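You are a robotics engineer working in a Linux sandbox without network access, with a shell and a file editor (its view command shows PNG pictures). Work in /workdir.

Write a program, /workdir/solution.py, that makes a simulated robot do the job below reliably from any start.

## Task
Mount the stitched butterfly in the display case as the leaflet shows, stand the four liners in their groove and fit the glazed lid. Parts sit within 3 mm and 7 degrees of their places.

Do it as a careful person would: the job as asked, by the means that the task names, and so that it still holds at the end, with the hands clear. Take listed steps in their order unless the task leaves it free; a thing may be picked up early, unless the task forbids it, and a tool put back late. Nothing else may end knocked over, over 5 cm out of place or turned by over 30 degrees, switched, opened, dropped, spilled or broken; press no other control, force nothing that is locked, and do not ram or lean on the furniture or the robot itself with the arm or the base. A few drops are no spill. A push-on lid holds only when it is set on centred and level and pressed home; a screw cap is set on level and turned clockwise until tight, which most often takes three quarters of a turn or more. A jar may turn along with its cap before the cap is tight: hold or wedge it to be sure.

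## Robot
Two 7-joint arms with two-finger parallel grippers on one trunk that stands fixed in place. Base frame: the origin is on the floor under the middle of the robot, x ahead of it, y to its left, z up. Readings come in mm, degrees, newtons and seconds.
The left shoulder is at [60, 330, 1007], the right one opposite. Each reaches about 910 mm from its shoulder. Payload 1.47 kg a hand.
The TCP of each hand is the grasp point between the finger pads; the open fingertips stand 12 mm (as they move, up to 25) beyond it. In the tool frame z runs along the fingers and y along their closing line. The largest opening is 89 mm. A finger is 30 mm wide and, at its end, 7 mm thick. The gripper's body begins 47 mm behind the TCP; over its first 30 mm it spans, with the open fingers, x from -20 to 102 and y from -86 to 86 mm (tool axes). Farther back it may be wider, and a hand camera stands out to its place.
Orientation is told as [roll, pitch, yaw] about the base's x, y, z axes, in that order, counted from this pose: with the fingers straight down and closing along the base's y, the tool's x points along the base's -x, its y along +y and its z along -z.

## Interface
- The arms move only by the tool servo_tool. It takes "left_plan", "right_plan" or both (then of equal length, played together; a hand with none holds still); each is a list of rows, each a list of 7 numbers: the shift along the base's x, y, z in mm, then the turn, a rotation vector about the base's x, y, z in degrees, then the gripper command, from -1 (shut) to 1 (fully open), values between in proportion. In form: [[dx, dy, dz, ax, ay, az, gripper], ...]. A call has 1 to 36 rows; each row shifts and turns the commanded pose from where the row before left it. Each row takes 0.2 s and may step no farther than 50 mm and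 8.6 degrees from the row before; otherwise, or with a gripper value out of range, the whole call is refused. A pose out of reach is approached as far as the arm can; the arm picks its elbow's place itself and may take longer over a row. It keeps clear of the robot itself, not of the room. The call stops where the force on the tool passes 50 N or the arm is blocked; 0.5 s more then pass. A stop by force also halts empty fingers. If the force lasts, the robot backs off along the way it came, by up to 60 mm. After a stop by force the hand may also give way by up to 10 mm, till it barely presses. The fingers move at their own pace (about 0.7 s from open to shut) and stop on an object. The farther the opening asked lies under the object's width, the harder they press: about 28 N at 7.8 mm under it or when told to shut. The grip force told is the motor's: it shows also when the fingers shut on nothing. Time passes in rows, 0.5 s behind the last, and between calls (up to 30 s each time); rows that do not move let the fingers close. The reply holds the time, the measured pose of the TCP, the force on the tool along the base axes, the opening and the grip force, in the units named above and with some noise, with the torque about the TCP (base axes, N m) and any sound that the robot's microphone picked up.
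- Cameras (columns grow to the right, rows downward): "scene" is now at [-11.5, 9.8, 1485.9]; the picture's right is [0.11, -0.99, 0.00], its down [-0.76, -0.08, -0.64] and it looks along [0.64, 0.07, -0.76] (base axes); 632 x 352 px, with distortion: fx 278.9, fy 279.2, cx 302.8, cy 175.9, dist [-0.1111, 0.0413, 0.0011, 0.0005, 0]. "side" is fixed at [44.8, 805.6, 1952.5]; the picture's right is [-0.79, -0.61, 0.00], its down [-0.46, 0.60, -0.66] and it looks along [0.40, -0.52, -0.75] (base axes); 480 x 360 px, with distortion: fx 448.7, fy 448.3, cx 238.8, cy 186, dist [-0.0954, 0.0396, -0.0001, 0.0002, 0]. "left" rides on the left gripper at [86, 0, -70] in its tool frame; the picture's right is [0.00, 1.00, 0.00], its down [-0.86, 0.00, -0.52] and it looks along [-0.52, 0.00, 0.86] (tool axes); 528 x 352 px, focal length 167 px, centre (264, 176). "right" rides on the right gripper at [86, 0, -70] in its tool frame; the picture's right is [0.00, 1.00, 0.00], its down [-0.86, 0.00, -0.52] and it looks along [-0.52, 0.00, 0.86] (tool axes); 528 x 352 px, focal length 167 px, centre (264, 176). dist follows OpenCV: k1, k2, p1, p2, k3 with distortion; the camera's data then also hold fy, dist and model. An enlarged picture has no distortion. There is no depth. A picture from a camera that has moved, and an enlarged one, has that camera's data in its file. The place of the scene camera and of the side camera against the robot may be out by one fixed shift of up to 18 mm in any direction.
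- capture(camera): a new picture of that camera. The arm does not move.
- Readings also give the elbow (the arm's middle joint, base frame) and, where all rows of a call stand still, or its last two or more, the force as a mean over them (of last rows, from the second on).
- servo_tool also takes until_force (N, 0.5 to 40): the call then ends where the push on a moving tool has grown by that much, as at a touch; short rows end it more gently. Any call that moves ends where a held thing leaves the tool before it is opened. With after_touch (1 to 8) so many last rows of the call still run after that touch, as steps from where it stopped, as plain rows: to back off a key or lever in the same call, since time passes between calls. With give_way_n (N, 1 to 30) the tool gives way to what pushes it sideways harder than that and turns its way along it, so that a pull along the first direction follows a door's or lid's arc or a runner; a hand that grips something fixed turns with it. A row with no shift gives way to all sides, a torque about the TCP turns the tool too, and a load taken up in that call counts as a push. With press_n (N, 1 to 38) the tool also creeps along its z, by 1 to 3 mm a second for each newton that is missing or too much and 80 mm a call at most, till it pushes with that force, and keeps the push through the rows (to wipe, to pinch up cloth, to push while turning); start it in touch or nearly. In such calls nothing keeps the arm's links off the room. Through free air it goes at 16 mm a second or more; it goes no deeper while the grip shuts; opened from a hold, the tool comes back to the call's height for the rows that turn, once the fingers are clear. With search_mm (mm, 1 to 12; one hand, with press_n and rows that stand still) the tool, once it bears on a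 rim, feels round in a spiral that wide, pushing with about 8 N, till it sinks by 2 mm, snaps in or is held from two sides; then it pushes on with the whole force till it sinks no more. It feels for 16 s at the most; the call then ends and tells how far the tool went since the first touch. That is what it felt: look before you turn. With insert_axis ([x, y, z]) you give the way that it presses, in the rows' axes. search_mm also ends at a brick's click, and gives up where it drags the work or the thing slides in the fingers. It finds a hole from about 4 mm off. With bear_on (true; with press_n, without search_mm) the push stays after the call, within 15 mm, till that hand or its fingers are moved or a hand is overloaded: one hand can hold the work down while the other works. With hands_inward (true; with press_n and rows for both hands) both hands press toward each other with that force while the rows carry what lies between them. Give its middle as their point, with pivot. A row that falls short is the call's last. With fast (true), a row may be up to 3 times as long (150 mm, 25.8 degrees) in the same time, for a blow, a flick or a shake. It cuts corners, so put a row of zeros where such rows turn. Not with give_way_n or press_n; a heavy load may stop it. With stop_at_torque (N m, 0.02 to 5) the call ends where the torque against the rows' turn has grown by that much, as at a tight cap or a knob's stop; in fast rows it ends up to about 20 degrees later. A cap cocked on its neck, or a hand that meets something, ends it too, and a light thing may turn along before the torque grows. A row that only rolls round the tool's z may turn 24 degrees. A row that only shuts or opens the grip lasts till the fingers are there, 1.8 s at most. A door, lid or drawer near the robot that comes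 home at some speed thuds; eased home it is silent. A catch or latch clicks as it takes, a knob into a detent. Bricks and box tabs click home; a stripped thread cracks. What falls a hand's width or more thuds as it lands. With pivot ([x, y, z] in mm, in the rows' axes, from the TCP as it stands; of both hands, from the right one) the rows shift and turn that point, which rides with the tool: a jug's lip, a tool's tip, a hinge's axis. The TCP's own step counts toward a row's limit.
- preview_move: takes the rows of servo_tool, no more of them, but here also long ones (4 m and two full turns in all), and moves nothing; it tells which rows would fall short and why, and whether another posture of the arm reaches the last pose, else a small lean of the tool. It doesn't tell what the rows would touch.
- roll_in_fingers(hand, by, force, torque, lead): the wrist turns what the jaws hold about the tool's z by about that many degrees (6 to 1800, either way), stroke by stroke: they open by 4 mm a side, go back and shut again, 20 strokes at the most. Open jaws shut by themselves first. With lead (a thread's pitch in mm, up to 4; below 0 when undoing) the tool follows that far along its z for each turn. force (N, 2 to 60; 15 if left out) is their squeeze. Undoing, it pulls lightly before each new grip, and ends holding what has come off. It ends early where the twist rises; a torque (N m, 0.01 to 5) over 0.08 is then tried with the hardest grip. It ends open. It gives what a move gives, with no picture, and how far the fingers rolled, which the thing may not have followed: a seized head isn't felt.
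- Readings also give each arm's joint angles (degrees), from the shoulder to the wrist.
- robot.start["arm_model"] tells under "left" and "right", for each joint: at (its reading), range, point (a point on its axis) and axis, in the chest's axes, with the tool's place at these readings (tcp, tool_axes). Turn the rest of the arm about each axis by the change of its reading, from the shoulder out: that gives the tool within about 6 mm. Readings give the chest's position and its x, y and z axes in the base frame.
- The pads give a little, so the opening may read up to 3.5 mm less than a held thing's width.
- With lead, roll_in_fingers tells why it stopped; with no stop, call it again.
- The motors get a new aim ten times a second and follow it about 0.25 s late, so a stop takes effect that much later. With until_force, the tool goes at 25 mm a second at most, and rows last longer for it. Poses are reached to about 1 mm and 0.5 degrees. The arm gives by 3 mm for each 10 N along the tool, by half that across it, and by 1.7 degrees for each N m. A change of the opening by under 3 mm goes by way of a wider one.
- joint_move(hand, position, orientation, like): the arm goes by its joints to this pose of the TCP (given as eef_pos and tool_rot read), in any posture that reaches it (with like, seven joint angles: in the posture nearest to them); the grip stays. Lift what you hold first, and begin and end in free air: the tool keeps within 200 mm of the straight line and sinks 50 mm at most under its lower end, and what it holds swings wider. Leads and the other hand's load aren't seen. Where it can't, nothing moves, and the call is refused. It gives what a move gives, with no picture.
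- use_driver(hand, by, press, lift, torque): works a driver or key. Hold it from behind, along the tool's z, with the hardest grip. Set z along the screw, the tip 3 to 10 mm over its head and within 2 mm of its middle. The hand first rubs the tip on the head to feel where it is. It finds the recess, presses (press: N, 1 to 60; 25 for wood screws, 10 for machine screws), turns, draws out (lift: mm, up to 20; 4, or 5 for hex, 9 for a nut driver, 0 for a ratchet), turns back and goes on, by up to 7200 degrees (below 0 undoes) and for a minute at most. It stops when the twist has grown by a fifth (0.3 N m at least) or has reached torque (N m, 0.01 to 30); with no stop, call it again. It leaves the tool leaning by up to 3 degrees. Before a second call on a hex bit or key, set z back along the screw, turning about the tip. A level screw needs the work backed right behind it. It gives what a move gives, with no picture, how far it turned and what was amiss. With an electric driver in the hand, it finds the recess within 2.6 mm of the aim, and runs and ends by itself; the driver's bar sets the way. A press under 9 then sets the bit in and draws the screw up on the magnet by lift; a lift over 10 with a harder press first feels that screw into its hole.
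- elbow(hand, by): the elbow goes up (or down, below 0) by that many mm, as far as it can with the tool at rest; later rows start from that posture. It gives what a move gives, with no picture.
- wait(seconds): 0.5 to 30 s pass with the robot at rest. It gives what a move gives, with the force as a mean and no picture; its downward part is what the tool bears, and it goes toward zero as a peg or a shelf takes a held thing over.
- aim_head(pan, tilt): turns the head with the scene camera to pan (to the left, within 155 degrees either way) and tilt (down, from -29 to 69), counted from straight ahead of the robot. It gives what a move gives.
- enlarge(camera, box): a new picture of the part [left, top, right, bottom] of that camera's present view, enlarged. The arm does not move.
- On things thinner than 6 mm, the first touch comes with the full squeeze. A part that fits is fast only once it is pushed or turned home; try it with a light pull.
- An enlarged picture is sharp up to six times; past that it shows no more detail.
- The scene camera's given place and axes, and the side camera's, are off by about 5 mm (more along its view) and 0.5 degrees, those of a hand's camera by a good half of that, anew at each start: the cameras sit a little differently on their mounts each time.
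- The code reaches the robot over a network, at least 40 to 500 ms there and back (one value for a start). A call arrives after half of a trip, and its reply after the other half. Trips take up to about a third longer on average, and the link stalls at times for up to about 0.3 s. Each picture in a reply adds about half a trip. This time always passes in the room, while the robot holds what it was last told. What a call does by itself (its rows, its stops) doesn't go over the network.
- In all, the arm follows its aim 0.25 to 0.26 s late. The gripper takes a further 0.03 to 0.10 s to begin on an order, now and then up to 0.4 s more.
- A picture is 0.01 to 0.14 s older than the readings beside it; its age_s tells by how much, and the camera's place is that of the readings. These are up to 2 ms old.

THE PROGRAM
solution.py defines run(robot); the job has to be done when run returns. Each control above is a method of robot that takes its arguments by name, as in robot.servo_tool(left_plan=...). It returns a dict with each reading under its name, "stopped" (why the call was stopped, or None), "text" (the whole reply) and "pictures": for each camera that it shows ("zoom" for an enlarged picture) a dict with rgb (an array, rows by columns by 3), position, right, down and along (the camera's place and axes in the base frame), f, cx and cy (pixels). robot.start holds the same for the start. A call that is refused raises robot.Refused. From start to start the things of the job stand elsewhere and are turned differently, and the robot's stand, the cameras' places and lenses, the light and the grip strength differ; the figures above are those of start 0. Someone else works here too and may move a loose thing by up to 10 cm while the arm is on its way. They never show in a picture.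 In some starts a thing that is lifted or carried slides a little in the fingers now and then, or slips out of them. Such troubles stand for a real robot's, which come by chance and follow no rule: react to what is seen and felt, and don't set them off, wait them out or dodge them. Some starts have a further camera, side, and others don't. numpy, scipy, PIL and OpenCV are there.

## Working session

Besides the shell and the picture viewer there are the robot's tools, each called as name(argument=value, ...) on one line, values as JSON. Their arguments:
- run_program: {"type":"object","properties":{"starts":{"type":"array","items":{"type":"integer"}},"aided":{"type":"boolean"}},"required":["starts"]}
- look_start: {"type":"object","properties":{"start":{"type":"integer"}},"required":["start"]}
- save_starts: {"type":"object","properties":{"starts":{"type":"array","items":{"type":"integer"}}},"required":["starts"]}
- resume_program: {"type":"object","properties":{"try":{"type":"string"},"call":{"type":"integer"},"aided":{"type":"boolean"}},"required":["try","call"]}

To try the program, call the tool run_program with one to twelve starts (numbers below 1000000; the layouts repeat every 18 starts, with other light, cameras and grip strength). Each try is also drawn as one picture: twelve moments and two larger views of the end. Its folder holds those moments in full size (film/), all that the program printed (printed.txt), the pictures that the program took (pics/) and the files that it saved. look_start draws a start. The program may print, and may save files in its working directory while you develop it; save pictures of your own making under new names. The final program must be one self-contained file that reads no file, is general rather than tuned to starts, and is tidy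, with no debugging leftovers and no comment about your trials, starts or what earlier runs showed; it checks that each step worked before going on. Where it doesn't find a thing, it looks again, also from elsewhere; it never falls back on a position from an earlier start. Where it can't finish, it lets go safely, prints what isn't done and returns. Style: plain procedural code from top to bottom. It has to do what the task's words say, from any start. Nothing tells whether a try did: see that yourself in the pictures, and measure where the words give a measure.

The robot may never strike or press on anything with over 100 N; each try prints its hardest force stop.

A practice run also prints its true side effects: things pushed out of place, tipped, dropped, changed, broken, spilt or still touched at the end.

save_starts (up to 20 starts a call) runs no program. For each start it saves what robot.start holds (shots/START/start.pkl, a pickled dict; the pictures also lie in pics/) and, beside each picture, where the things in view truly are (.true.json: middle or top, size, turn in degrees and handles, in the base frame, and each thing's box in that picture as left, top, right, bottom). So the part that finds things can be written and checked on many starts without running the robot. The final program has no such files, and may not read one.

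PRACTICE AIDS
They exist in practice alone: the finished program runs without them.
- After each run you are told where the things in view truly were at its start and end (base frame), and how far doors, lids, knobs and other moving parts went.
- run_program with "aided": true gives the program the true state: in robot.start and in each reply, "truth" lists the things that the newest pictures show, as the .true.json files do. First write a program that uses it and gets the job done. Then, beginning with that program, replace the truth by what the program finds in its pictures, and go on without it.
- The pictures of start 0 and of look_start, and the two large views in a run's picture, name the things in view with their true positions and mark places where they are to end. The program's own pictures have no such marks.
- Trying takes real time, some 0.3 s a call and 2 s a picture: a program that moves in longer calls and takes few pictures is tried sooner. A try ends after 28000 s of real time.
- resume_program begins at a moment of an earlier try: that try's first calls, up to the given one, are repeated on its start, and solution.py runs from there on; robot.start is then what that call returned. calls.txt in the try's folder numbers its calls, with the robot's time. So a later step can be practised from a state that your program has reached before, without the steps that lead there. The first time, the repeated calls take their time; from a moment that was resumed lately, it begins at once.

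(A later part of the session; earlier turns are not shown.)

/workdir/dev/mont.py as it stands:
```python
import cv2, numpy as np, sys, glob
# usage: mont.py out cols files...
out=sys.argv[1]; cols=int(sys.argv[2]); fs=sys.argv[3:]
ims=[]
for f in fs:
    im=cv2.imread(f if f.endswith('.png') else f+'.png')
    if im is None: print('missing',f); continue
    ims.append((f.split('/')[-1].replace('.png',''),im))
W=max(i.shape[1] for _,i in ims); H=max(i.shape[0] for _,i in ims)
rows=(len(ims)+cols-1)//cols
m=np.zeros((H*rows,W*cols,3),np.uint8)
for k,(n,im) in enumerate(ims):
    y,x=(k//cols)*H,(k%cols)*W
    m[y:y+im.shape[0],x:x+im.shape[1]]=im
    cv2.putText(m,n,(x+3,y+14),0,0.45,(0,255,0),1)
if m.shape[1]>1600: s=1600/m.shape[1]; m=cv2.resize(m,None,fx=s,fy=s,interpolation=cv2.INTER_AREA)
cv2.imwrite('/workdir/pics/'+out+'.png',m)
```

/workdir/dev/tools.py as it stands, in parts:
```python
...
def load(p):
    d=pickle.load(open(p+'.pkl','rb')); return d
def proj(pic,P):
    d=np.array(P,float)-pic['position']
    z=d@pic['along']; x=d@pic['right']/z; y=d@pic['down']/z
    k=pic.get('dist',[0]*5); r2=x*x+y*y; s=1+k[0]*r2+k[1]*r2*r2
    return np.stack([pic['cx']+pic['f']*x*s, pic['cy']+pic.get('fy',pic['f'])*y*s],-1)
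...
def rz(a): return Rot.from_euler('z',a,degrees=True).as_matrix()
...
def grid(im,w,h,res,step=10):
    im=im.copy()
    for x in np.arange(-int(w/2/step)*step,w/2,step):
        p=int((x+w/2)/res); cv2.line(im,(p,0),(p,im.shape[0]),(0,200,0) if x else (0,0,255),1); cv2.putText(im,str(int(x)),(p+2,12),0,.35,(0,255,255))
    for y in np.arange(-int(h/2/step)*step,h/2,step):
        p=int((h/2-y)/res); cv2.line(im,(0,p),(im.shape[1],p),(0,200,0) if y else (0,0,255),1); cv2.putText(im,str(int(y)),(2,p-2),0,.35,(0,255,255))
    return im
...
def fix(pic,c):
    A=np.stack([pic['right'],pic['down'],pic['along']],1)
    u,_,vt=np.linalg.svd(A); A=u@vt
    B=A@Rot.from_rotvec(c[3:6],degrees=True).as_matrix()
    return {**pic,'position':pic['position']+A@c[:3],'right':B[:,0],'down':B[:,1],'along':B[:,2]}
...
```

run_program(starts=[0,20,22,24,31,33,46,59], aided=true)

```text
start 0: the program ran to its end; ended at 36 s after 24 calls; force stops 0; side effects: none; picture: runs/008_start0/film.png
truly, at the start (base frame, mm): display case middle [782.0, 17.0, 756.0], turned -92.0 degrees; hind wing middle [571.0, 219.0, 755.0], turned -106.0 degrees; fore wing middle [664.0, 208.0, 759.0], turned -106.0 degrees; hind wing middle [607.0, 346.0, 755.0], turned -106.0 degrees; fore wing middle [692.0, 307.0, 759.0], turned -106.0 degrees; butterfly body middle [751.0, 273.0, 745.0], turned 165.0 degrees; long liner middle [663.0, 25.0, 763.0], turned -90.0 degrees; long liner middle [627.0, 25.0, 763.0], turned -90.0 degrees; short liner middle [591.0, 25.0, 763.0], turned -90.0 degrees; short liner middle [555.0, 24.0, 763.0], turned -90.0 degrees; glazed lid middle [633.0, -229.0, 754.0], turned -155.0 degrees; liner block middle [609.0, 25.0, 747.0], turned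 -90.0 degrees
truly, at the end (base frame, mm): display case middle [782.0, 17.0, 756.0], turned -92.0 degrees; hind wing middle [571.0, 219.0, 755.0], turned -106.0 degrees; fore wing middle [664.0, 208.0, 759.0], turned -106.0 degrees; hind wing middle [607.0, 346.0, 755.0], turned -106.0 degrees; fore wing middle [692.0, 307.0, 759.0], turned -106.0 degrees; butterfly body middle [751.0, 273.0, 745.0], turned 165.0 degrees; long liner middle [663.0, 25.0, 763.0], turned -90.0 degrees; long liner middle [627.0, 25.0, 763.0], turned -90.0 degrees; short liner middle [591.0, 25.0, 763.0], turned -90.0 degrees; short liner middle [555.0, 24.0, 763.0], turned -90.0 degrees; glazed lid middle [633.0, -229.0, 754.0], turned -155.0 degrees; liner block middle [609.0, 25.0, 747.0], turned -90.0 degrees; wing board middle [634.0, 270.0, 747.0], turned -106.0 degrees; butterfly leaflet middle [980.0, 15.0, 873.0], turned -90.0 degrees; embroidery hoop middle [854.0, 289.0, 744.0], turned -20.0 degrees
dict_keys([])
left to [677.   77.  896.1] err [-1.4  1.7  1.3] [ 0.1  0.1 -0.5] F [-0.5, 0.4, 0.0] w 89.0 0.0 J [6.2, 33.9, 22.4, 88.3, -24.7, 48.4, 37.8]
left to [661.  270.6 984.6] err [2.8 0.2 0.3] [-0.1 -0.3  0.3] F [0.0, 0.7, -0.1] w 89.0 0.1 J [-11.0, 28.2, 22.6, 78.3, -10.7, 75.3, 12.1]
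left to [520. 219. 840.] err [-0.8 -1.2 -2.2] [ 0.   0.3 -0.2] F [-0.2, 0.6, -0.8] w 89.0 0.0 J [-10.7, 12.4, 24.9, 125.9, -7.5, 43.3, 19.0]
left to [556. 346. 840.] err [-2.7 -0.1  0.7] [-0.1 -0.1  0.3] F [-1.3, 0.3, 0.8] w 89.0 0.1 J [-19.8, 14.9, 18.5, 121.4, -6.6, 44.5, 3.2]
left to [613. 208. 844.] err [ 1.5  3.3 -0.5] [-0.  -0.1 -0.1] F [-0.6, -0.5, 0.5] w 89.0 0.0 J [-7.8, 28.1, 22.7, 102.7, -13.4, 51.7, 20.8]
left to [641. 307. 844.] err [-0.3 -2.1  0.2] [ 0.1  0.3 -0.1] F [-0.7, 0.4, -0.6] w 89.0 0.2 J [-14.4, 30.5, 19.9, 98.3, -12.5, 53.8, 10.3]
left to [700. 273. 830.] err [ 1.9  0.3 -1.5] [-0.1  0.  -0.2] F [0.3, 0.1, -0.9] w 89.0 0.1 J [-7.9, 43.7, 18.3, 79.1, -14.5, 59.5, 12.8]
left to [ 360  440 1020] err [-1.   0.   0.5] [-0.2 -0.2  0.3] F [0.1, -0.1, -0.3] w 89.0 0.0 J [-30.5, -32.0, 8.1, 137.1, 4.7, 74.5, -24.5]
right to [ 617. -229.  944.] err [ 1.  -1.1 -0.2] [-0.1  0.1 -0.1] F [0.5, 0.1, 0.3] w 88.8 0.0 J [-6.0, 20.6, 19.0, 95.3, -7.3, 65.4, 15.0]
right to [593.   24.8 933. ] err [-0.5  3.   0.9] [0.  0.  0.2] F [1.0, 0.5, -0.6] w 88.8 0.0 J [19.7, 38.0, 21.6, 71.3, -13.7, 73.2, 40.9]

start 20: the program ran to its end; ended at 31 s after 24 calls; force stops 0; side effects: none; picture: runs/008_start20/film.png
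truly, at the start (base frame, mm): display case middle [676.0, -83.0, 756.0], turned -91.0 degrees; hind wing middle [662.0, 185.0, 750.0], turned 25.0 degrees; fore wing middle [563.0, 115.0, 759.0], turned -92.0 degrees; hind wing middle [475.0, 235.0, 755.0], turned -92.0 degrees; fore wing middle [566.0, 217.0, 759.0], turned -92.0 degrees; butterfly body middle [657.0, 99.0, 757.0], turned 146.0 degrees; long liner middle [562.0, -85.0, 763.0], turned -90.0 degrees; long liner middle [526.0, -85.0, 763.0], turned -90.0 degrees; short liner middle [490.0, -85.0, 763.0], turned -90.0 degrees; short liner middle [454.0, -85.0, 763.0], turned -90.0 degrees; glazed lid middle [576.0, -390.0, 754.0], turned -93.0 degrees; wing board middle [519.0, 167.0, 747.0], turned -92.0 degrees; liner block middle [508.0, -85.0, 747.0], turned -90.0 degrees; embroidery hoop middle [754.0, 188.0, 744.0], turned -20.0 degrees
truly, at the end (base frame, mm): display case middle [676.0, -83.0, 756.0], turned -91.0 degrees; hind wing middle [662.0, 185.0, 750.0], turned 25.0 degrees; fore wing middle [563.0, 115.0, 759.0], turned -92.0 degrees; hind wing middle [475.0, 235.0, 755.0], turned -92.0 degrees; fore wing middle [566.0, 217.0, 759.0], turned -92.0 degrees; butterfly body middle [657.0, 99.0, 757.0], turned 146.0 degrees; long liner middle [562.0, -85.0, 763.0], turned -90.0 degrees; long liner middle [526.0, -85.0, 763.0], turned -90.0 degrees; short liner middle [490.0, -85.0, 763.0], turned -90.0 degrees; short liner middle [454.0, -85.0, 763.0], turned -90.0 degrees; glazed lid middle [576.0, -390.0, 754.0], turned -93.0 degrees; liner block middle [508.0, -85.0, 747.0], turned -90.0 degrees; wing board middle [519.0, 167.0, 747.0], turned -92.0 degrees; butterfly leaflet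 middle [880.0, -85.0, 873.0], turned -90.0 degrees; embroidery hoop middle [754.0, 188.0, 744.0], turned -20.0 degrees; lint roller middle [710.0, 410.0, 766.0], turned -85.0 degrees
dict_keys([])
left to [571.  -23.  896.1] err [-0.6 -0.9 -2.9] [0.2 0.1 0.2] F [0.1, 0.0, 1.0] w 88.7 0.1 J [9.0, 29.3, 33.6, 98.4, -33.6, 49.3, 58.3]
left to [588.6 170.2 986. ] err [0.7 0.4 3.8] [-0.5 -0.2 -0.2] F [0.4, -0.2, -0.5] w 88.7 0.0 J [-13.9, 17.8, 35.6, 94.2, -10.4, 71.1, 23.6]
left to [611. 185. 835.] err [-0.8 -1.7 -0.9] [ 0.1  0.1 -0.1] F [0.3, -0.1, 0.7] w 88.7 0.0 J [-12.2, 31.5, 31.5, 101.9, -20.2, 52.4, 28.0]
left to [424. 235. 840.] err [ 0.9  3.5 -0.3] [0. 0. 0.] F [0.0, 0.5, 0.1] w 88.7 0.1 J [-22.8, -6.9, 37.3, 146.4, 6.5, 39.2, 9.2]
left to [512. 115. 844.] err [ 0.  -2.  -2.4] [ 0.1  0.1 -0.1] F [-0.2, 0.1, 0.1] w 88.7 0.0 J [-13.3, 20.2, 41.0, 119.0, -18.1, 47.1, 38.4]
left to [515. 217. 844.] err [ 0.9  0.1 -0.4] [0.1 0.  0.2] F [0.2, 0.3, 0.7] w 88.7 0.1 J [-24.5, 12.8, 39.3, 126.5, -11.8, 44.2, 22.8]
left to [606.  99. 842.] err [-2.8  0.2  1.4] [0.2 0.1 0.2] F [1.0, 0.0, -0.7] w 88.7 0.1 J [-4.6, 35.3, 33.9, 95.5, -22.9, 56.5, 37.5]
left to [ 360  440 1020] err [ 2.3 -0.2  0.4] [-0.1 -0.2 -0. ] F [-0.2, 0.9, 0.1] w 88.7 0.1 J [-37.0, -31.9, 13.6, 136.5, 7.6, 74.7, -27.5]
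right to [ 560. -390.  944.] err [-0.2 -1.5  0.3] [ 0.1 -0.1 -0.1] F [-0.5, 0.0, -0.8] w 88.6 0.0 J [-15.6, 7.6, 9.0, 111.7, -1.3, 60.7, -6.0]
right to [492. -85. 933.] err [0.9 0.1 0.1] [-0.3 -0.   0.1] F [0.1, 0.3, 0.5] w 88.6 0.1 J [5.9, 7.9, 24.8, 114.0, -4.2, 59.0, 32.5]

start 22: the program ran to its end; ended at 35 s after 24 calls; force stops 0; side effects: none; picture: runs/008_start22/film.png
truly, at the start (base frame, mm): display case middle [672.0, -53.0, 756.0], turned -88.0 degrees; hind wing middle [491.0, 133.0, 755.0], turned -95.0 degrees; fore wing middle [656.0, 137.0, 753.0], turned 168.0 degrees; hind wing middle [503.0, 265.0, 755.0], turned -95.0 degrees; fore wing middle [593.0, 242.0, 759.0], turned -95.0 degrees; butterfly body middle [500.0, 199.0, 763.0], turned -95.0 degrees; long liner middle [562.0, -35.0, 763.0], turned -90.0 degrees; long liner middle [526.0, -35.0, 763.0], turned -90.0 degrees; short liner middle [490.0, -35.0, 763.0], turned -90.0 degrees; short liner middle [454.0, -35.0, 763.0], turned -90.0 degrees; glazed lid middle [562.0, -374.0, 754.0], turned -97.0 degrees; wing board middle [543.0, 195.0, 747.0], turned -95.0 degrees; liner block middle [508.0, -35.0, 747.0], turned -90.0 degrees; butterfly leaflet middle [880.0, -35.0, 873.0], turned -90.0 degrees; linen square middle [843.0, -473.0, 753.0]; wool pressing mat middle [840.0, -470.0, 746.0], turned -90.0 degrees
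truly, at the end (base frame, mm): display case middle [672.0, -53.0, 756.0], turned -88.0 degrees; hind wing middle [491.0, 133.0, 755.0], turned -95.0 degrees; fore wing middle [656.0, 137.0, 753.0], turned 168.0 degrees; hind wing middle [503.0, 265.0, 755.0], turned -95.0 degrees; fore wing middle [593.0, 242.0, 759.0], turned -95.0 degrees; butterfly body middle [500.0, 199.0, 763.0], turned -95.0 degrees; long liner middle [562.0, -35.0, 763.0], turned -90.0 degrees; long liner middle [526.0, -35.0, 763.0], turned -90.0 degrees; short liner middle [490.0, -35.0, 763.0], turned -90.0 degrees; short liner middle [454.0, -35.0, 763.0], turned -90.0 degrees; glazed lid middle [562.0, -374.0, 754.0], turned -97.0 degrees; liner block middle [508.0, -35.0, 747.0], turned -90.0 degrees; wing board middle [543.0, 195.0, 747.0], turned -95.0 degrees; butterfly leaflet middle [880.0, -35.0, 873.0], turned -90.0 degrees; embroidery hoop middle [754.0, 238.0, 744.0], turned -20.0 degrees; lint roller middle [710.0, 460.0, 766.0], turned -85.0 degrees
dict_keys([])
left to [567.    7.  896.1] err [1.7 1.  1.3] [0.1 0.  0. ] F [-0.2, 0.9, -0.2] w 88.9 0.1 J [4.8, 24.8, 34.0, 104.1, -31.4, 46.5, 55.1]
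left to [552.6 195.2 987. ] err [0.9 0.  0.5] [-0.  -0.1  0. ] F [-0.5, 0.1, 0.7] w 88.9 0.1 J [-17.0, 8.6, 34.4, 104.9, -5.3, 68.0, 19.1]
left to [440. 133. 840.] err [-0.9 -1.9 -1.7] [ 0.1 -0.1  0. ] F [0.1, -0.8, 0.1] w 88.9 0.1 J [-10.4, 4.7, 38.1, 135.9, -4.7, 40.5, 31.2]
left to [452. 265. 840.] err [-1.1  2.  -1.3] [-0.1  0.3 -0.1] F [-0.1, -0.9, -0.2] w 88.9 0.1 J [-19.3, -1.9, 28.4, 142.3, 1.6, 39.7, 7.8]
left to [605. 137. 838.] err [-1. -2.  0.] [ 0.1 -0.  -0.1] F [0.5, 0.4, -0.1] w 88.9 0.0 J [-5.2, 32.1, 29.3, 99.6, -19.0, 53.4, 31.9]
left to [542. 242. 844.] err [-2.6  1.3  1.1] [ 0.   0.  -0.1] F [0.3, 0.3, 0.4] w 88.9 0.1 J [-19.4, 14.7, 30.6, 122.6, -10.5, 45.2, 17.8]
left to [449. 199. 848.] err [ 0.5 -0.9  1.8] [ 0.1 -0.2  0.1] F [0.5, 0.6, 1.6] w 88.9 0.1 J [-16.8, -0.9, 35.5, 139.0, 0.6, 41.6, 18.4]
left to [ 360  440 1020] err [ 1.8 -1.  -2.7] [-0.2 -0.1 -0.1] F [0.3, -0.6, -0.3] w 88.9 0.0 J [-28.8, -31.2, 7.1, 137.1, 4.0, 74.0, -23.9]
right to [ 546. -374.  944.] err [0.4 0.9 2.9] [ 0.3  0.2 -0.1] F [0.6, -0.4, 0.9] w 88.7 0.1 J [-15.3, 4.9, 10.4, 114.6, -0.7, 60.8, -4.4]
right to [492. -35. 933.] err [-4.8  1.8 -3.9] [-0.2 -0.1  0.1] F [-0.2, -1.5, 0.2] w 88.7 0.1 J [9.8, 12.9, 27.0, 108.9, -6.9, 59.8, 39.6]

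start 24: the program ran to its end; ended at 34 s after 24 calls; force stops 0; side effects: none; picture: runs/008_start24/film.png
truly, at the start (base frame, mm): display case middle [637.0, 65.0, 756.0], turned -90.0 degrees; hind wing middle [432.0, 220.0, 755.0], turned -86.0 degrees; fore wing middle [614.0, 254.0, 753.0], turned 91.0 degrees; hind wing middle [422.0, 351.0, 755.0], turned -86.0 degrees; fore wing middle [514.0, 344.0, 759.0], turned -86.0 degrees; butterfly body middle [430.0, 286.0, 763.0], turned -86.0 degrees; long liner middle [527.0, 39.0, 763.0], turned -90.0 degrees; long liner middle [491.0, 39.0, 763.0], turned -90.0 degrees; short liner middle [455.0, 39.0, 763.0], turned -90.0 degrees; short liner middle [419.0, 39.0, 763.0], turned -90.0 degrees; glazed lid middle [490.0, -260.0, 754.0], turned -41.0 degrees; wing board middle [473.0, 289.0, 747.0], turned -86.0 degrees; embroidery hoop middle [704.0, 338.0, 744.0], turned -20.0 degrees; lint roller middle [660.0, 560.0, 766.0], turned -85.0 degrees; sponge middle [750.0, 510.0, 756.0]; liner block middle [473.0, 39.0, 747.0], turned -90.0 degrees
truly, at the end (base frame, mm): display case middle [637.0, 65.0, 756.0], turned -90.0 degrees; hind wing middle [432.0, 220.0, 755.0], turned -86.0 degrees; fore wing middle [614.0, 254.0, 753.0], turned 91.0 degrees; hind wing middle [422.0, 351.0, 755.0], turned -86.0 degrees; fore wing middle [514.0, 344.0, 759.0], turned -86.0 degrees; butterfly body middle [430.0, 286.0, 763.0], turned -86.0 degrees; long liner middle [527.0, 39.0, 763.0], turned -90.0 degrees; long liner middle [491.0, 39.0, 763.0], turned -90.0 degrees; short liner middle [455.0, 39.0, 763.0], turned -90.0 degrees; short liner middle [419.0, 39.0, 763.0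], turned -90.0 degrees; glazed lid middle [490.0, -260.0, 754.0], turned -41.0 degrees; liner block middle [473.0, 39.0, 747.0], turned -90.0 degrees; wing board middle [473.0, 289.0, 747.0], turned -86.0 degrees; butterfly leaflet middle [830.0, 65.0, 873.0], turned -90.0 degrees; lint roller middle [660.0, 560.0, 766.0], turned -85.0 degrees; embroidery hoop middle [704.0, 338.0, 744.0], turned -20.0 degrees
dict_keys([])
left to [532.  125.  896.1] err [ 0.7 -0.8  1. ] [ 0.  -0.1  0.2] F [-0.2, -1.0, 0.6] w 88.7 0.1 J [-8.3, 6.5, 33.9, 127.0, -17.5, 35.1, 38.5]
left to [486.4 291.  987. ] err [-1.1  0.6 -1.1] [-0.   0.1  0.1] F [0.3, -0.5, 0.2] w 88.7 0.1 J [-18.0, -9.4, 21.9, 123.2, 3.9, 65.7, 2.1]
left to [381. 220. 840.] err [-2.4  1.8  2.2] [ 0.1  0.2 -0. ] F [-0.1, 0.6, 0.2] w 88.7 0.1 J [-12.3, -15.5, 32.2, 153.6, 12.7, 40.5, 9.2]
left to [371. 351. 840.] err [ 0.6  0.5 -1.6] [-0.2 -0.3  0.1] F [0.2, -0.5, -0.1] w 88.7 0.0 J [-20.0, -18.8, 17.1, 158.9, 9.0, 39.1, -10.7]
left to [563. 254. 838.] err [ 1.7 -2.1 -0.9] [ 0.   0.2 -0.4] F [0.4, -0.1, -0.1] w 88.7 0.0 J [-13.1, 18.9, 23.0, 117.2, -10.1, 46.0, 15.5]
left to [463. 344. 844.] err [-2.3  0.2  0.5] [ 0.  -0.1  0.2] F [-0.3, -0.2, 0.1] w 88.7 0.1 J [-22.3, -1.9, 20.3, 141.3, 1.0, 40.4, -2.6]
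left to [379. 286. 848.] err [0.2 0.1 0.8] [ 0.1 -0.1  0.2] F [-0.1, -0.3, 0.5] w 88.7 0.1 J [-16.8, -19.2, 25.9, 156.1, 12.3, 41.9, -1.2]
left to [ 360  440 1020] err [1.7 0.2 1.2] [-0.2  0.1 -0.1] F [0.5, 0.0, 0.3] w 88.7 0.1 J [-25.5, -30.9, 4.3, 136.4, 2.5, 74.6, -22.6]
right to [ 474. -260.  944.] err [1.5 1.7 0. ] [ 0.1  0.1 -0.1] F [0.2, 0.1, -0.3] w 88.8 0.1 J [-11.6, -8.1, 20.6, 129.1, 3.4, 58.6, 7.1]
right to [457.  39. 933.] err [ 0.  -2.4 -0.5] [-0.4  0.1  0.2] F [-0.2, 0.2, 1.2] w 88.8 0.2 J [11.3, 18.4, 35.5, 103.1, -12.1, 62.7, 50.9]

start 31: the program ran to its end; ended at 40 s after 24 calls; force stops 0; side effects: none; picture: runs/008_start31/film.png
truly, at the start (base frame, mm): display case middle [783.0, -65.0, 756.0], turned -90.0 degrees; hind wing middle [602.0, 104.0, 755.0], turned -80.0 degrees; fore wing middle [690.0, 135.0, 759.0], turned -80.0 degrees; hind wing middle [580.0, 234.0, 755.0], turned -80.0 degrees; fore wing middle [673.0, 236.0, 759.0], turned -80.0 degrees; butterfly body middle [576.0, 40.0, 757.0], turned 69.0 degrees; long liner middle [662.0, -85.0, 763.0], turned -90.0 degrees; long liner middle [626.0, -85.0, 763.0], turned -90.0 degrees; short liner middle [590.0, -85.0, 763.0], turned -90.0 degrees; short liner middle [554.0, -85.0, 763.0], turned -90.0 degrees; glazed lid middle [647.0, -336.0, 754.0], turned 77.0 degrees; liner block middle [608.0, -85.0, 747.0], turned -90.0 degrees; wing board middle [636.0, 177.0, 747.0], turned -80.0 degrees
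truly, at the end (base frame, mm): display case middle [783.0, -65.0, 756.0], turned -90.0 degrees; hind wing middle [602.0, 104.0, 755.0], turned -80.0 degrees; fore wing middle [690.0, 135.0, 759.0], turned -80.0 degrees; hind wing middle [580.0, 234.0, 755.0], turned -80.0 degrees; fore wing middle [673.0, 236.0, 759.0], turned -80.0 degrees; butterfly body middle [576.0, 40.0, 757.0], turned 69.0 degrees; long liner middle [662.0, -85.0, 763.0], turned -90.0 degrees; long liner middle [626.0, -85.0, 763.0], turned -90.0 degrees; short liner middle [590.0, -85.0, 763.0], turned -90.0 degrees; short liner middle [554.0, -85.0, 763.0], turned -90.0 degrees; glazed lid middle [647.0, -336.0, 754.0], turned 77.0 degrees; liner block middle [608.0, -85.0, 747.0], turned -90.0 degrees; wing board middle [636.0, 177.0, 747.0], turned -80.0 degrees; butterfly leaflet middle [980.0, -85.0, 873.0], turned -90.0 degrees; embroidery hoop middle [854.0, 188.0, 744.0], turned -20.0 degrees
dict_keys([])
left to [678.   -5.  896.1] err [ 3.   1.2 -1.3] [-0.2 -0.1  0. ] F [-0.2, 0.2, -0.5] w 88.6 0.0 J [14.6, 43.4, 23.5, 73.4, -28.8, 55.3, 44.9]
left to [628.2 149.8 987. ] err [-3.  -2.2  0.1] [ 0.1 -0.2 -0.1] F [0.1, 1.2, 0.9] w 88.6 0.0 J [-3.2, 26.2, 27.9, 81.9, -12.5, 74.8, 25.3]
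left to [551. 104. 840.] err [-0.9 -0.3 -0.4] [-0.2  0.2 -0.1] F [0.2, 0.5, -0.9] w 88.6 0.0 J [-2.6, 25.0, 30.0, 109.8, -15.8, 49.4, 35.3]
left to [529. 234. 840.] err [-0.3  2.9  0.3] [-0.1  0.  -0.1] F [-0.6, 0.0, -1.0] w 88.6 0.0 J [-16.2, 13.2, 28.0, 124.9, -8.8, 43.8, 17.5]
left to [639. 135. 844.] err [-0.1 -3.9  0.9] [0.3 0.1 0.1] F [-0.9, -0.5, 0.3] w 88.6 0.1 J [-0.3, 37.1, 24.8, 88.9, -17.7, 58.0, 29.7]
left to [622. 236. 844.] err [-0.4 -0.4 -0.3] [-0.1 -0.1  0.2] F [0.0, 0.4, 0.9] w 88.6 0.0 J [-13.2, 29.2, 26.2, 102.0, -15.6, 52.4, 19.9]
left to [525.  40. 842.] err [4.  0.4 0. ] [0.  0.1 0. ] F [0.0, -0.3, 0.2] w 88.6 0.1 J [5.3, 26.8, 29.5, 106.7, -16.7, 50.9, 42.9]
left to [ 360  440 1020] err [-3.   2.3  0.5] [-0.2 -0.   0. ] F [0.2, 0.2, -0.2] w 88.6 0.0 J [-22.8, -31.7, 1.6, 137.1, 1.0, 74.6, -21.7]
right to [ 631. -336.  944.] err [-1.4  0.3  0.1] [ 0.4 -0.1  0.1] F [0.1, 0.7, 0.1] w 88.9 0.1 J [-11.1, 20.5, 12.3, 94.7, -4.3, 65.2, 2.1]
right to [592. -85. 933.] err [ 1.6  0.3 -1.9] [-0.2  0.1 -0.2] F [0.8, 0.0, 0.5] w 88.9 0.0 J [9.9, 25.4, 18.3, 90.4, -8.7, 65.7, 30.3]

start 33: the program ran to its end; ended at 34 s after 24 calls; force stops 0; side effects: none; picture: runs/008_start33/film.png
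truly, at the start (base frame, mm): display case middle [573.0, 121.0, 756.0], turned -88.0 degrees; hind wing middle [381.0, 274.0, 755.0], turned -88.0 degrees; fore wing middle [473.0, 292.0, 759.0], turned -88.0 degrees; hind wing middle [378.0, 406.0, 755.0], turned -88.0 degrees; fore wing middle [470.0, 394.0, 759.0], turned -88.0 degrees; butterfly body middle [568.0, 305.0, 757.0], turned 53.0 degrees; long liner middle [460.0, 113.0, 763.0], turned -90.0 degrees; long liner middle [424.0, 113.0, 763.0], turned -90.0 degrees; short liner middle [388.0, 113.0, 763.0], turned -90.0 degrees; short liner middle [352.0, 113.0, 763.0], turned -90.0 degrees; glazed lid middle [476.0, -174.0, 754.0], turned 88.0 degrees; wing board middle [426.0, 342.0, 747.0], turned -88.0 degrees; liner block middle [406.0, 113.0, 747.0], turned -90.0 degrees; embroidery hoop middle [654.0, 388.0, 744.0], turned -20.0 degrees; lint roller middle [610.0, 610.0, 766.0], turned -85.0 degrees; sponge middle [700.0, 560.0, 756.0]
truly, at the end (base frame, mm): display case middle [573.0, 121.0, 756.0], turned -88.0 degrees; hind wing middle [381.0, 274.0, 755.0], turned -88.0 degrees; fore wing middle [473.0, 292.0, 759.0], turned -88.0 degrees; hind wing middle [378.0, 406.0, 755.0], turned -88.0 degrees; fore wing middle [470.0, 394.0, 759.0], turned -88.0 degrees; butterfly body middle [568.0, 305.0, 757.0], turned 53.0 degrees; long liner middle [460.0, 113.0, 763.0], turned -90.0 degrees; long liner middle [424.0, 113.0, 763.0], turned -90.0 degrees; short liner middle [388.0, 113.0, 763.0], turned -90.0 degrees; short liner middle [352.0, 113.0, 763.0], turned -90.0 degrees; glazed lid middle [476.0, -174.0, 754.0], turned 88.0 degrees; liner block middle [406.0, 113.0, 747.0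], turned -90.0 degrees; wing board middle [426.0, 342.0, 747.0], turned -88.0 degrees; lint roller middle [610.0, 610.0, 766.0], turned -85.0 degrees; butterfly leaflet middle [780.0, 117.0, 873.0], turned -90.0 degrees; embroidery hoop middle [654.0, 388.0, 744.0], turned -20.0 degrees
dict_keys([])
left to [468.  181.  896.1] err [-0.3 -0.7 -1.2] [-0.1 -0.2 -0.3] F [0.0, -0.4, -0.9] w 88.9 0.0 J [-11.8, -11.2, 33.9, 144.7, 1.4, 30.5, 21.0]
left to [458.  334.2 987. ] err [1.2 2.4 0.6] [ 0.  -0.1  0.3] F [0.0, -0.3, 0.3] w 88.9 0.1 J [-17.3, -14.8, 15.0, 128.4, 4.2, 65.9, -4.2]
left to [330. 274. 840.] err [-0.1 -1.3  1.9] [0.1 0.2 0.2] F [-1.0, -0.1, 0.7] w 88.9 0.0 J [-9.1, -28.9, 23.7, 164.6, 16.3, 43.5, 0.1]
left to [327. 406. 840.] err [-0.4 -0.6 -2. ] [-0.1  0.2 -0.3] F [0.2, 0.7, 0.1] w 88.9 0.1 J [-22.6, -26.1, 7.7, 165.0, 5.2, 41.2, -19.8]
left to [422. 292. 844.] err [-1.2 -0.3  0.4] [ 0.1 -0.2 -0.2] F [0.7, 0.6, -0.6] w 88.9 0.1 J [-15.3, -9.4, 21.8, 148.9, 5.2, 39.7, 2.0]
left to [419. 394. 844.] err [-0.5 -0.1  0.4] [0.1 0.2 0.2] F [0.1, -0.5, 0.5] w 88.9 0.2 J [-21.9, -8.5, 12.0, 148.4, 2.5, 40.2, -11.8]
left to [517. 305. 842.] err [0.7 0.8 0.3] [0.1 0.  0.2] F [-0.4, -0.2, 0.1] w 88.9 0.0 J [-15.0, 8.7, 18.2, 129.3, -4.1, 42.5, 6.3]
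left to [ 360  440 1020] err [1.6 1.8 1.4] [-0.  -0.3 -0.3] F [0.2, 0.5, -0.6] w 88.9 0.0 J [-26.7, -31.2, 5.0, 136.6, 2.8, 74.3, -23.4]
right to [ 460. -174.  944.] err [-0.2 -0.6  0.6] [ 0.2  0.2 -0.1] F [0.0, 0.6, 0.2] w 88.7 0.0 J [-7.6, -7.0, 27.8, 127.6, 4.1, 58.8, 18.0]
right to [390. 113. 933.] err [-1.   1.4 -2.6] [-0.1  0.1  0.2] F [0.1, -0.3, 0.3] w 88.7 0.1 J [16.5, 23.1, 43.2, 99.9, -17.4, 64.1, 64.9]

start 46: the program ran to its end; ended at 29 s after 24 calls; force stops 0; side effects: none; picture: runs/008_start46/film.png
truly, at the start (base frame, mm): display case middle [672.0, 67.0, 756.0], turned -91.0 degrees; hind wing middle [483.0, 244.0, 755.0], turned -96.0 degrees; fore wing middle [576.0, 250.0, 759.0], turned -96.0 degrees; hind wing middle [496.0, 376.0, 755.0], turned -96.0 degrees; fore wing middle [586.0, 352.0, 759.0], turned -96.0 degrees; butterfly body middle [667.0, 278.0, 757.0], turned -174.0 degrees; long liner middle [562.0, 65.0, 763.0], turned -90.0 degrees; long liner middle [526.0, 65.0, 763.0], turned -90.0 degrees; short liner middle [490.0, 65.0, 763.0], turned -90.0 degrees; short liner middle [454.0, 65.0, 763.0], turned -90.0 degrees; glazed lid middle [547.0, -166.0, 754.0], turned 99.0 degrees; wing board middle [536.0, 306.0, 747.0], turned -96.0 degrees; liner block middle [508.0, 65.0, 747.0], turned -90.0 degrees; embroidery hoop middle [754.0, 338.0, 744.0], turned -20.0 degrees; lint roller middle [710.0, 560.0, 766.0], turned -85.0 degrees
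truly, at the end (base frame, mm): display case middle [672.0, 67.0, 756.0], turned -91.0 degrees; hind wing middle [483.0, 244.0, 755.0], turned -96.0 degrees; fore wing middle [576.0, 250.0, 759.0], turned -96.0 degrees; hind wing middle [496.0, 376.0, 755.0], turned -96.0 degrees; fore wing middle [586.0, 352.0, 759.0], turned -96.0 degrees; butterfly body middle [667.0, 278.0, 757.0], turned -174.0 degrees; long liner middle [562.0, 65.0, 763.0], turned -90.0 degrees; long liner middle [526.0, 65.0, 763.0], turned -90.0 degrees; short liner middle [490.0, 65.0, 763.0], turned -90.0 degrees; short liner middle [454.0, 65.0, 763.0], turned -90.0 degrees; glazed lid middle [547.0, -166.0, 754.0], turned 99.0 degrees; liner block middle [508.0, 65.0, 747.0], turned -90.0 degrees; wing board middle [536.0, 306.0, 747.0], turned -96.0 degrees; butterfly leaflet middle [880.0, 65.0, 873.0], turned -90.0 degrees; embroidery hoop middle [754.0, 338.0, 744.0], turned -20.0 degrees; lint roller middle [710.0, 560.0, 766.0], turned -85.0 degrees
dict_keys([])
left to [567.  127.  896.1] err [-0.3  0.7 -0.8] [ 0.1  0.1 -0.1] F [0.2, -0.2, 0.7] w 89.0 0.1 J [-5.0, 12.2, 29.2, 120.3, -19.8, 36.8, 37.5]
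left to [565.6 300.  987. ] err [ 1.4 -0.5 -0.3] [-0.2  0.1 -0.1] F [-1.1, -0.8, 0.3] w 89.0 0.1 J [-18.8, 7.2, 23.4, 105.7, -2.8, 67.8, 5.4]
left to [432. 244. 840.] err [-0.6  1.2 -0.1] [ 0.3 -0.  -0. ] F [0.1, -0.9, 0.1] w 89.0 0.0 J [-13.8, -5.2, 27.0, 145.4, 3.3, 39.3, 10.4]
left to [445. 376. 840.] err [-0.3 -0.2  1.8] [0. 0. 0.] F [-0.3, 0.2, -0.2] w 89.0 0.0 J [-22.1, -3.9, 15.4, 144.0, 1.6, 39.7, -8.0]
left to [525. 250. 844.] err [ 0.3 -0.5 -3.4] [0. 0. 0.] F [-0.2, -1.5, 0.7] w 89.0 0.2 J [-15.5, 11.9, 25.8, 126.2, -7.6, 43.4, 15.3]
left to [535. 352. 844.] err [-1.5 -0.2  1.7] [0.  0.1 0. ] F [-0.3, -0.2, 0.3] w 89.0 0.1 J [-23.0, 11.2, 20.8, 125.6, -5.6, 44.2, 1.5]
left to [616. 278. 842.] err [0.8 0.5 1.1] [0.  0.  0.2] F [0.5, 0.2, 0.1] w 89.0 0.0 J [-13.1, 26.4, 20.7, 104.9, -11.7, 50.7, 13.3]
left to [ 360  440 1020] err [ 0.7 -1.   1. ] [-0.1 -0.2  0.2] F [-0.1, 0.3, 0.5] w 89.0 0.1 J [-29.8, -31.7, 7.8, 136.8, 4.4, 74.5, -24.1]
right to [ 531. -166.  944.] err [ 0.7 -0.7  1.1] [ 0.1 -0.   0. ] F [0.3, 0.0, -0.6] w 89.1 0.0 J [-6.3, 7.5, 26.5, 112.5, -3.7, 60.8, 21.8]
right to [492.  65. 933.] err [-0.6  0.9 -1.2] [-0.3  0.1  0. ] F [-0.3, 0.3, 0.0] w 89.1 0.0 J [15.9, 27.7, 33.4, 90.4, -16.3, 67.1, 52.8]

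start 59: the program ran to its end; ended at 30 s after 24 calls; force stops 0; side effects: none; picture: runs/008_start59/film.png
truly, at the start (base frame, mm): display case middle [623.0, -95.0, 756.0], turned -90.0 degrees; hind wing middle [416.0, 78.0, 755.0], turned -88.0 degrees; fore wing middle [507.0, 96.0, 759.0], turned -88.0 degrees; hind wing middle [412.0, 210.0, 755.0], turned -88.0 degrees; fore wing middle [504.0, 198.0, 759.0], turned -88.0 degrees; butterfly body middle [417.0, 144.0, 763.0], turned -88.0 degrees; long liner middle [511.0, -79.0, 763.0], turned -92.0 degrees; long liner middle [475.0, -78.0, 763.0], turned -92.0 degrees; short liner middle [439.0, -77.0, 763.0], turned -92.0 degrees; short liner middle [403.0, -76.0, 763.0], turned -92.0 degrees; glazed lid middle [476.0, -320.0, 754.0], turned -17.0 degrees; wing board middle [460.0, 145.0, 747.0], turned -88.0 degrees; liner block middle [457.0, -78.0, 747.0], turned -92.0 degrees; butterfly leaflet middle [830.0, -85.0, 873.0], turned -90.0 degrees; embroidery hoop middle [704.0, 188.0, 744.0], turned -20.0 degrees; lint roller middle [660.0, 410.0, 766.0], turned -85.0 degrees
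truly, at the end (base frame, mm): display case middle [623.0, -95.0, 756.0], turned -90.0 degrees; hind wing middle [416.0, 78.0, 755.0], turned -88.0 degrees; fore wing middle [507.0, 96.0, 759.0], turned -88.0 degrees; hind wing middle [412.0, 210.0, 755.0], turned -88.0 degrees; fore wing middle [504.0, 198.0, 759.0], turned -88.0 degrees; butterfly body middle [417.0, 144.0, 763.0], turned -88.0 degrees; long liner middle [511.0, -79.0, 763.0], turned -92.0 degrees; long liner middle [475.0, -78.0, 763.0], turned -92.0 degrees; short liner middle [439.0, -77.0, 763.0], turned -92.0 degrees; short liner middle [403.0, -76.0, 763.0], turned -92.0 degrees; glazed lid middle [476.0, -320.0, 754.0], turned -17.0 degrees; liner block middle [457.0, -78.0, 747.0], turned -92.0 degrees; wing board middle [460.0, 145.0, 747.0], turned -88.0 degrees; butterfly leaflet middle [830.0, -85.0, 873.0], turned -90.0 degrees; lint roller middle [660.0, 410.0, 766.0], turned -85.0 degrees; embroidery hoop middle [704.0, 188.0, 744.0], turned -20.0 degrees
dict_keys([])
left to [518.  -35.  896.1] err [ 1.5 -0.9 -0. ] [ 0.1 -0.1  0. ] F [-0.1, -1.4, 0.0] w 88.9 0.0 J [5.5, 24.4, 40.5, 106.6, -35.4, 48.2, 64.5]
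left to [455.2 145.2 988.2] err [-1.1  0.2  0.8] [-0.2  0.3 -0.1] F [-0.9, 0.4, 0.4] w 88.9 0.1 J [-16.7, -9.4, 39.3, 121.0, 6.8, 66.6, 19.4]
left to [365.  78. 840.] err [ 1.   0.1 -1.4] [ 0.4 -0.1  0.1] F [-0.2, 0.7, -0.6] w 88.9 0.1 J [-10.0, -2.4, 49.7, 142.2, 2.3, 39.6, 38.1]
left to [361. 210. 840.] err [-1.3 -1.6  1.7] [-0.1 -0.1  0.1] F [-0.4, -0.8, 0.2] w 88.9 0.2 J [-12.4, -19.6, 36.3, 156.1, 17.5, 41.1, 9.0]
left to [456.  96. 844.] err [ 1.3  2.2 -0.9] [0.  0.  0.1] F [0.2, 0.3, 0.0] w 88.9 0.1 J [-13.2, 11.7, 44.1, 128.7, -11.9, 43.5, 39.1]
left to [453. 198. 844.] err [-1.  -0.3  0.7] [ 0.  -0.1  0.1] F [0.5, 0.4, 0.2] w 88.9 0.0 J [-22.2, 0.5, 40.9, 138.7, -0.5, 40.8, 19.2]
left to [366. 144. 848.] err [ 0.9  0.6 -1.1] [ 0.  -0.1  0.1] F [-0.1, -0.6, -0.5] w 88.9 0.1 J [-12.8, -13.7, 44.8, 149.3, 14.4, 41.4, 20.4]
left to [ 360  440 1020] err [ 0.2 -1.3  1.1] [-0.1  0.2  0.1] F [0.0, 0.6, 0.0] w 88.9 0.0 J [-27.8, -31.4, 6.3, 136.6, 3.4, 74.8, -23.2]
right to [ 460. -320.  944.] err [ 1.2 -0.7 -0.3] [-0.   0.1  0.1] F [0.4, 0.6, 0.3] w 88.7 0.1 J [-14.4, -11.9, 15.0, 133.1, 3.6, 58.5, -1.6]
right to [441.  -77.5 933. ] err [-2.4  0.5  0.6] [0.  0.  0.1] F [-0.1, 0.2, 0.3] w 88.7 0.1 J [-0.3, -0.7, 33.9, 123.4, 0.4, 57.2, 33.4]
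```

```bash
cd /workdir/runs; ls; python3 ../dev/mont.py a 3 0{08,09,10,11,12,13,14,15}_*/sz.png
```

```text
002_start8
003_start17
004_start17
005_start17
006_start17
007_start17
008_start0
008_start20
008_start22
008_start24
008_start31
008_start33
008_start46
008_start59
missing 009_*/sz.png
missing 010_*/sz.png
missing 011_*/sz.png
missing 012_*/sz.png
missing 013_*/sz.png
missing 014_*/sz.png
missing 015_*/sz.png[ WARN:0@0.100] global loadsave.cpp:275 findDecoder imread_('009_*/sz.png'): can't open/read file: check file path/integrity
[ WARN:0@0.100] global loadsave.cpp:275 findDecoder imread_('010_*/sz.png'): can't open/read file: check file path/integrity
[ WARN:0@0.100] global loadsave.cpp:275 findDecoder imread_('011_*/sz.png'): can't open/read file: check file path/integrity
[ WARN:0@0.100] global loadsave.cpp:275 findDecoder imread_('012_*/sz.png'): can't open/read file: check file path/integrity
[ WARN:0@0.100] global loadsave.cpp:275 findDecoder imread_('013_*/sz.png'): can't open/read file: check file path/integrity
[ WARN:0@0.100] global loadsave.cpp:275 findDecoder imread_('014_*/sz.png'): can't open/read file: check file path/integrity
[ WARN:0@0.100] global loadsave.cpp:275 findDecoder imread_('015_*/sz.png'): can't open/read file: check file path/integrity
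```

```bash
cd /workdir/runs; python3 ../dev/mont.py a 3 008_start{0,20,31,46}/sz.png 008_start{0,20}/parts.png 008_start{22,59,24}/part2.png 008_start0/part4.png 008_start22/part4.png 008_start31/lid.png
```

```text
(no output)
```

View /workdir/pics/a.png

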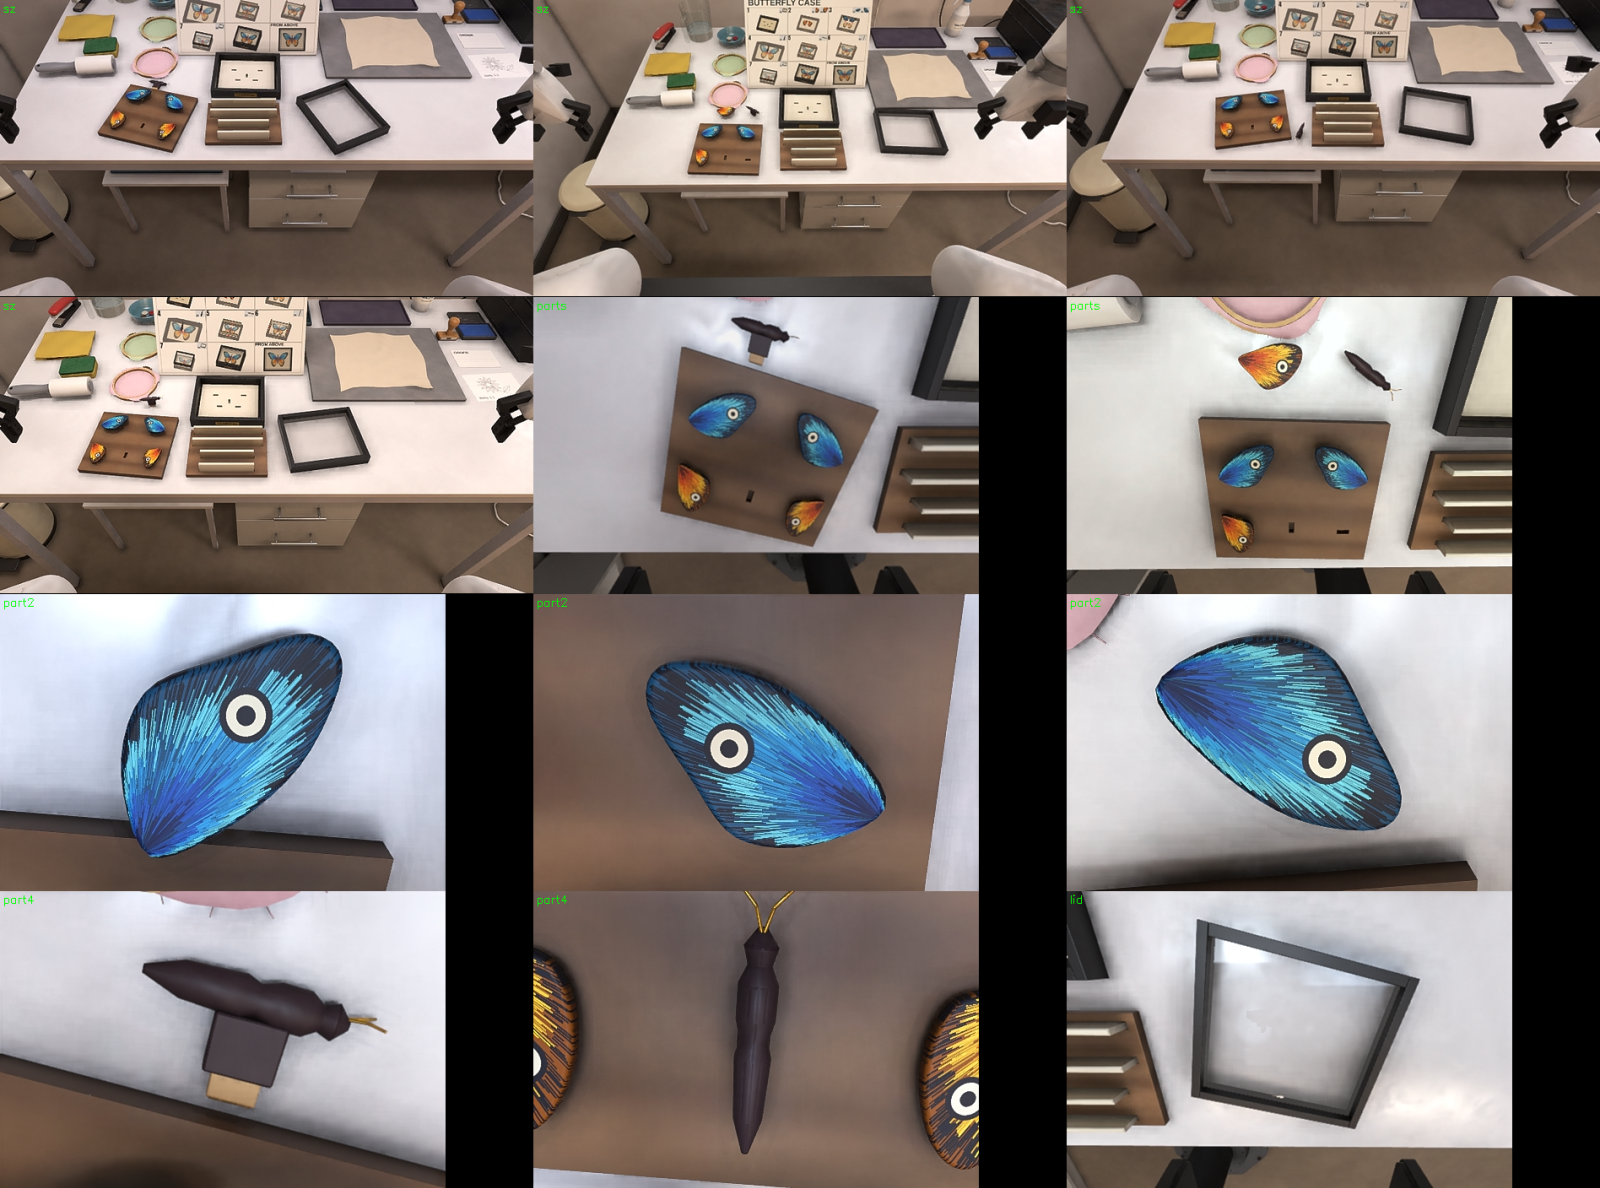

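```bash
cd /workdir/dev; cat > t4.py <<'E'
from tools import *
d='../runs/006_start17/'
c=np.load('cal006.npy')[:6]
def T(p,yaw):
    M=np.eye(4); M[:3,:3]=rz(yaw); M[:3,3]=p; return M
def dT(x):
    M=np.eye(4); M[:3,:3]=Rot.from_rotvec(x[3:],degrees=True).as_matrix(); M[:3,3]=x[:3]; return M
def app(M,P): return P@M[:3,:3].T+M[:3,3]
def samp(pic,img,P):
    uv=proj(pic,P); return map_coordinates(img,[uv[...,1]-.5,uv[...,0]-.5],order=1,mode='nearest')
def band(pic,P,s):
    k=pic['f']/np.linalg.norm(P-pic['position']); g=pic['rgb'][...,1].astype(float)
    return gaussian_filter(g,s*k)-gaussian_filter(g,4*s*k)
def align(ref,Mr,pic,M,P,mir=1,dof=range(6),scales=(1.5,.7,.3),mask=None):
    dof=list(dof)
    for s in scales:
        a=samp(ref,band(ref,Mr[:3,3],s),app(Mr,P)); a=(a-a.mean())/a.std(); im=band(pic,M[:3,3],s)
        def res(y):
            x=np.zeros(6); x[dof]=y; b=samp(pic,im,app(M@dT(x),P*[mir,1,1])); return (b-b.mean())/b.std()-a
        r=least_squares(res,np.zeros(len(dof)),diff_step=None,x_scale=1,loss='soft_l1',f_scale=.5,jac=lambda y:np.stack([(res(y+e*.02)-res(y-e*.02))/.04 for e in np.eye(len(dof))],1))
        x=np.zeros(6); x[dof]=r.x; M=M@dT(x)
    return M,1-np.mean(r.fun**2)/2
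def yaw(M): return np.degrees(np.arctan2(M[1,0],M[0,0]))
polys={'hind':[(16,26),(0,21),(-13,17),(-16,5),(-14,-10),(-6,-23),(0,-25),(7,-18),(13,0)],'fore':[(27,-13),(10,10),(-10,20),(-25,21),(-26,15),(-10,-17),(5,-20)]}
if __name__=='__main__':
  out={}
  for kind,i,j,eye,e2,ec in [('hind',0,1,(385.64,193.96,765),(377.56,315.15,765),(-5.4,-5.95)),('fore',2,3,(486.6,220.48,772),(481.0,301.8,772),(-10.2,4.3))]:
    p=fix(load(d+f'part{i}_top'),c); q=fix(load(d+f'part{j}_top'),c)
    G=np.array([(x,y,0) for x in np.arange(-30,30,.6) for y in np.arange(-30,30,.6) if cv2.pointPolygonTest(np.float32(polys[kind]),(x,y),False)>0])-[*ec,0]
    y0=-86
    for it in range(2):
        M=T(eye,y0); M2,s=align(p,M,q,T(e2,y0),G,-1)
        print(kind,yaw(M2),s,M2[:3,3],M2[:3,2], np.degrees(np.arctan2(*(M[:2,3]-M2[:2,3])[::-1])),np.linalg.norm(M[:2,3]-M2[:2,3]))
        y0=(y0+yaw(M2))/2
    # outline from a wing on the white table
    f,cen,yw={'hind':('008_start20/part0',(662,185,759),25),'fore':('008_start24/part2',(614,254,766),91)}[kind]
    w=load('../runs/'+f); best=None
    for dx in(-4,0,4):
      for dy in(-4,0,4):
        Mw,s=align(p,M,w,T(cen,yw)@dT([ec[0]+dx,ec[1]+dy,0,0,0,0]),G[::5],1,dof=[0,1,5],scales=(2.5,1.2))
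        if best is None or s>best[0]: best=(s,Mw)
    Mw,s=align(p,M,w,best[1],G); print('table',s,Mw[:3,3],yaw(Mw),Mw[:3,2])
    u,v=np.meshgrid((np.arange(900)+.5)*.1-45,45-(np.arange(900)+.5)*.1)
    ims=[]
    for pic,MM in[(w,Mw),(p,M)]:
        uv=proj(pic,app(MM,np.stack([u,v,0*u],-1))).astype(np.float32)-.5
        ims.append(cv2.remap(np.ascontiguousarray(pic['rgb'][...,::-1]),uv[...,0],uv[...,1],cv2.INTER_LINEAR))
    out[kind]=dict(p=p,M=M,G=G,ims=ims,w=w,Mw=Mw)
  pickle.dump(out,open('wings.pkl','wb'))
  cv2.imwrite('../pics/a.png',np.hstack([cv2.resize(grid(out[k]['ims'][0],90,90,.1),(750,750)) for k in out]))
E
python3 t4.py
```

```text
hind -87.4118403595066 0.6272372837295421 [377.56981587 315.28952423 767.67928755] [0.03465207 0.17123382 0.98462085] -86.19459978267977 121.59762054772536
hind -86.8017254409143 0.6269504688192205 [377.57869701 315.29232661 767.82790143] [0.04403091 0.1728629  0.98396123] -86.19886283086736 121.59982765668599
table 0.991522346640186 [660.83091639 176.48486945 757.3747798 ] 24.86274955728734 [ 0.00300955 -0.00283182  0.99999146]
fore -81.94617691296362 0.6506786156202642 [480.94814635 301.81762669 774.43797312] [0.20463519 0.16420578 0.96496679] -86.02511537838332 81.53375353051406
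fore -86.65907269834013 0.6433567419278493 [480.95862229 301.78917884 774.28733111] [ 0.16095266 -0.06935072  0.98452258] -86.0310757420431 81.5046483729799
table 0.9881883105405971 [611.7877442  245.45133927 762.98858141] 93.46650874741113 [-0.00540376 -0.00527606  0.99997148]
```

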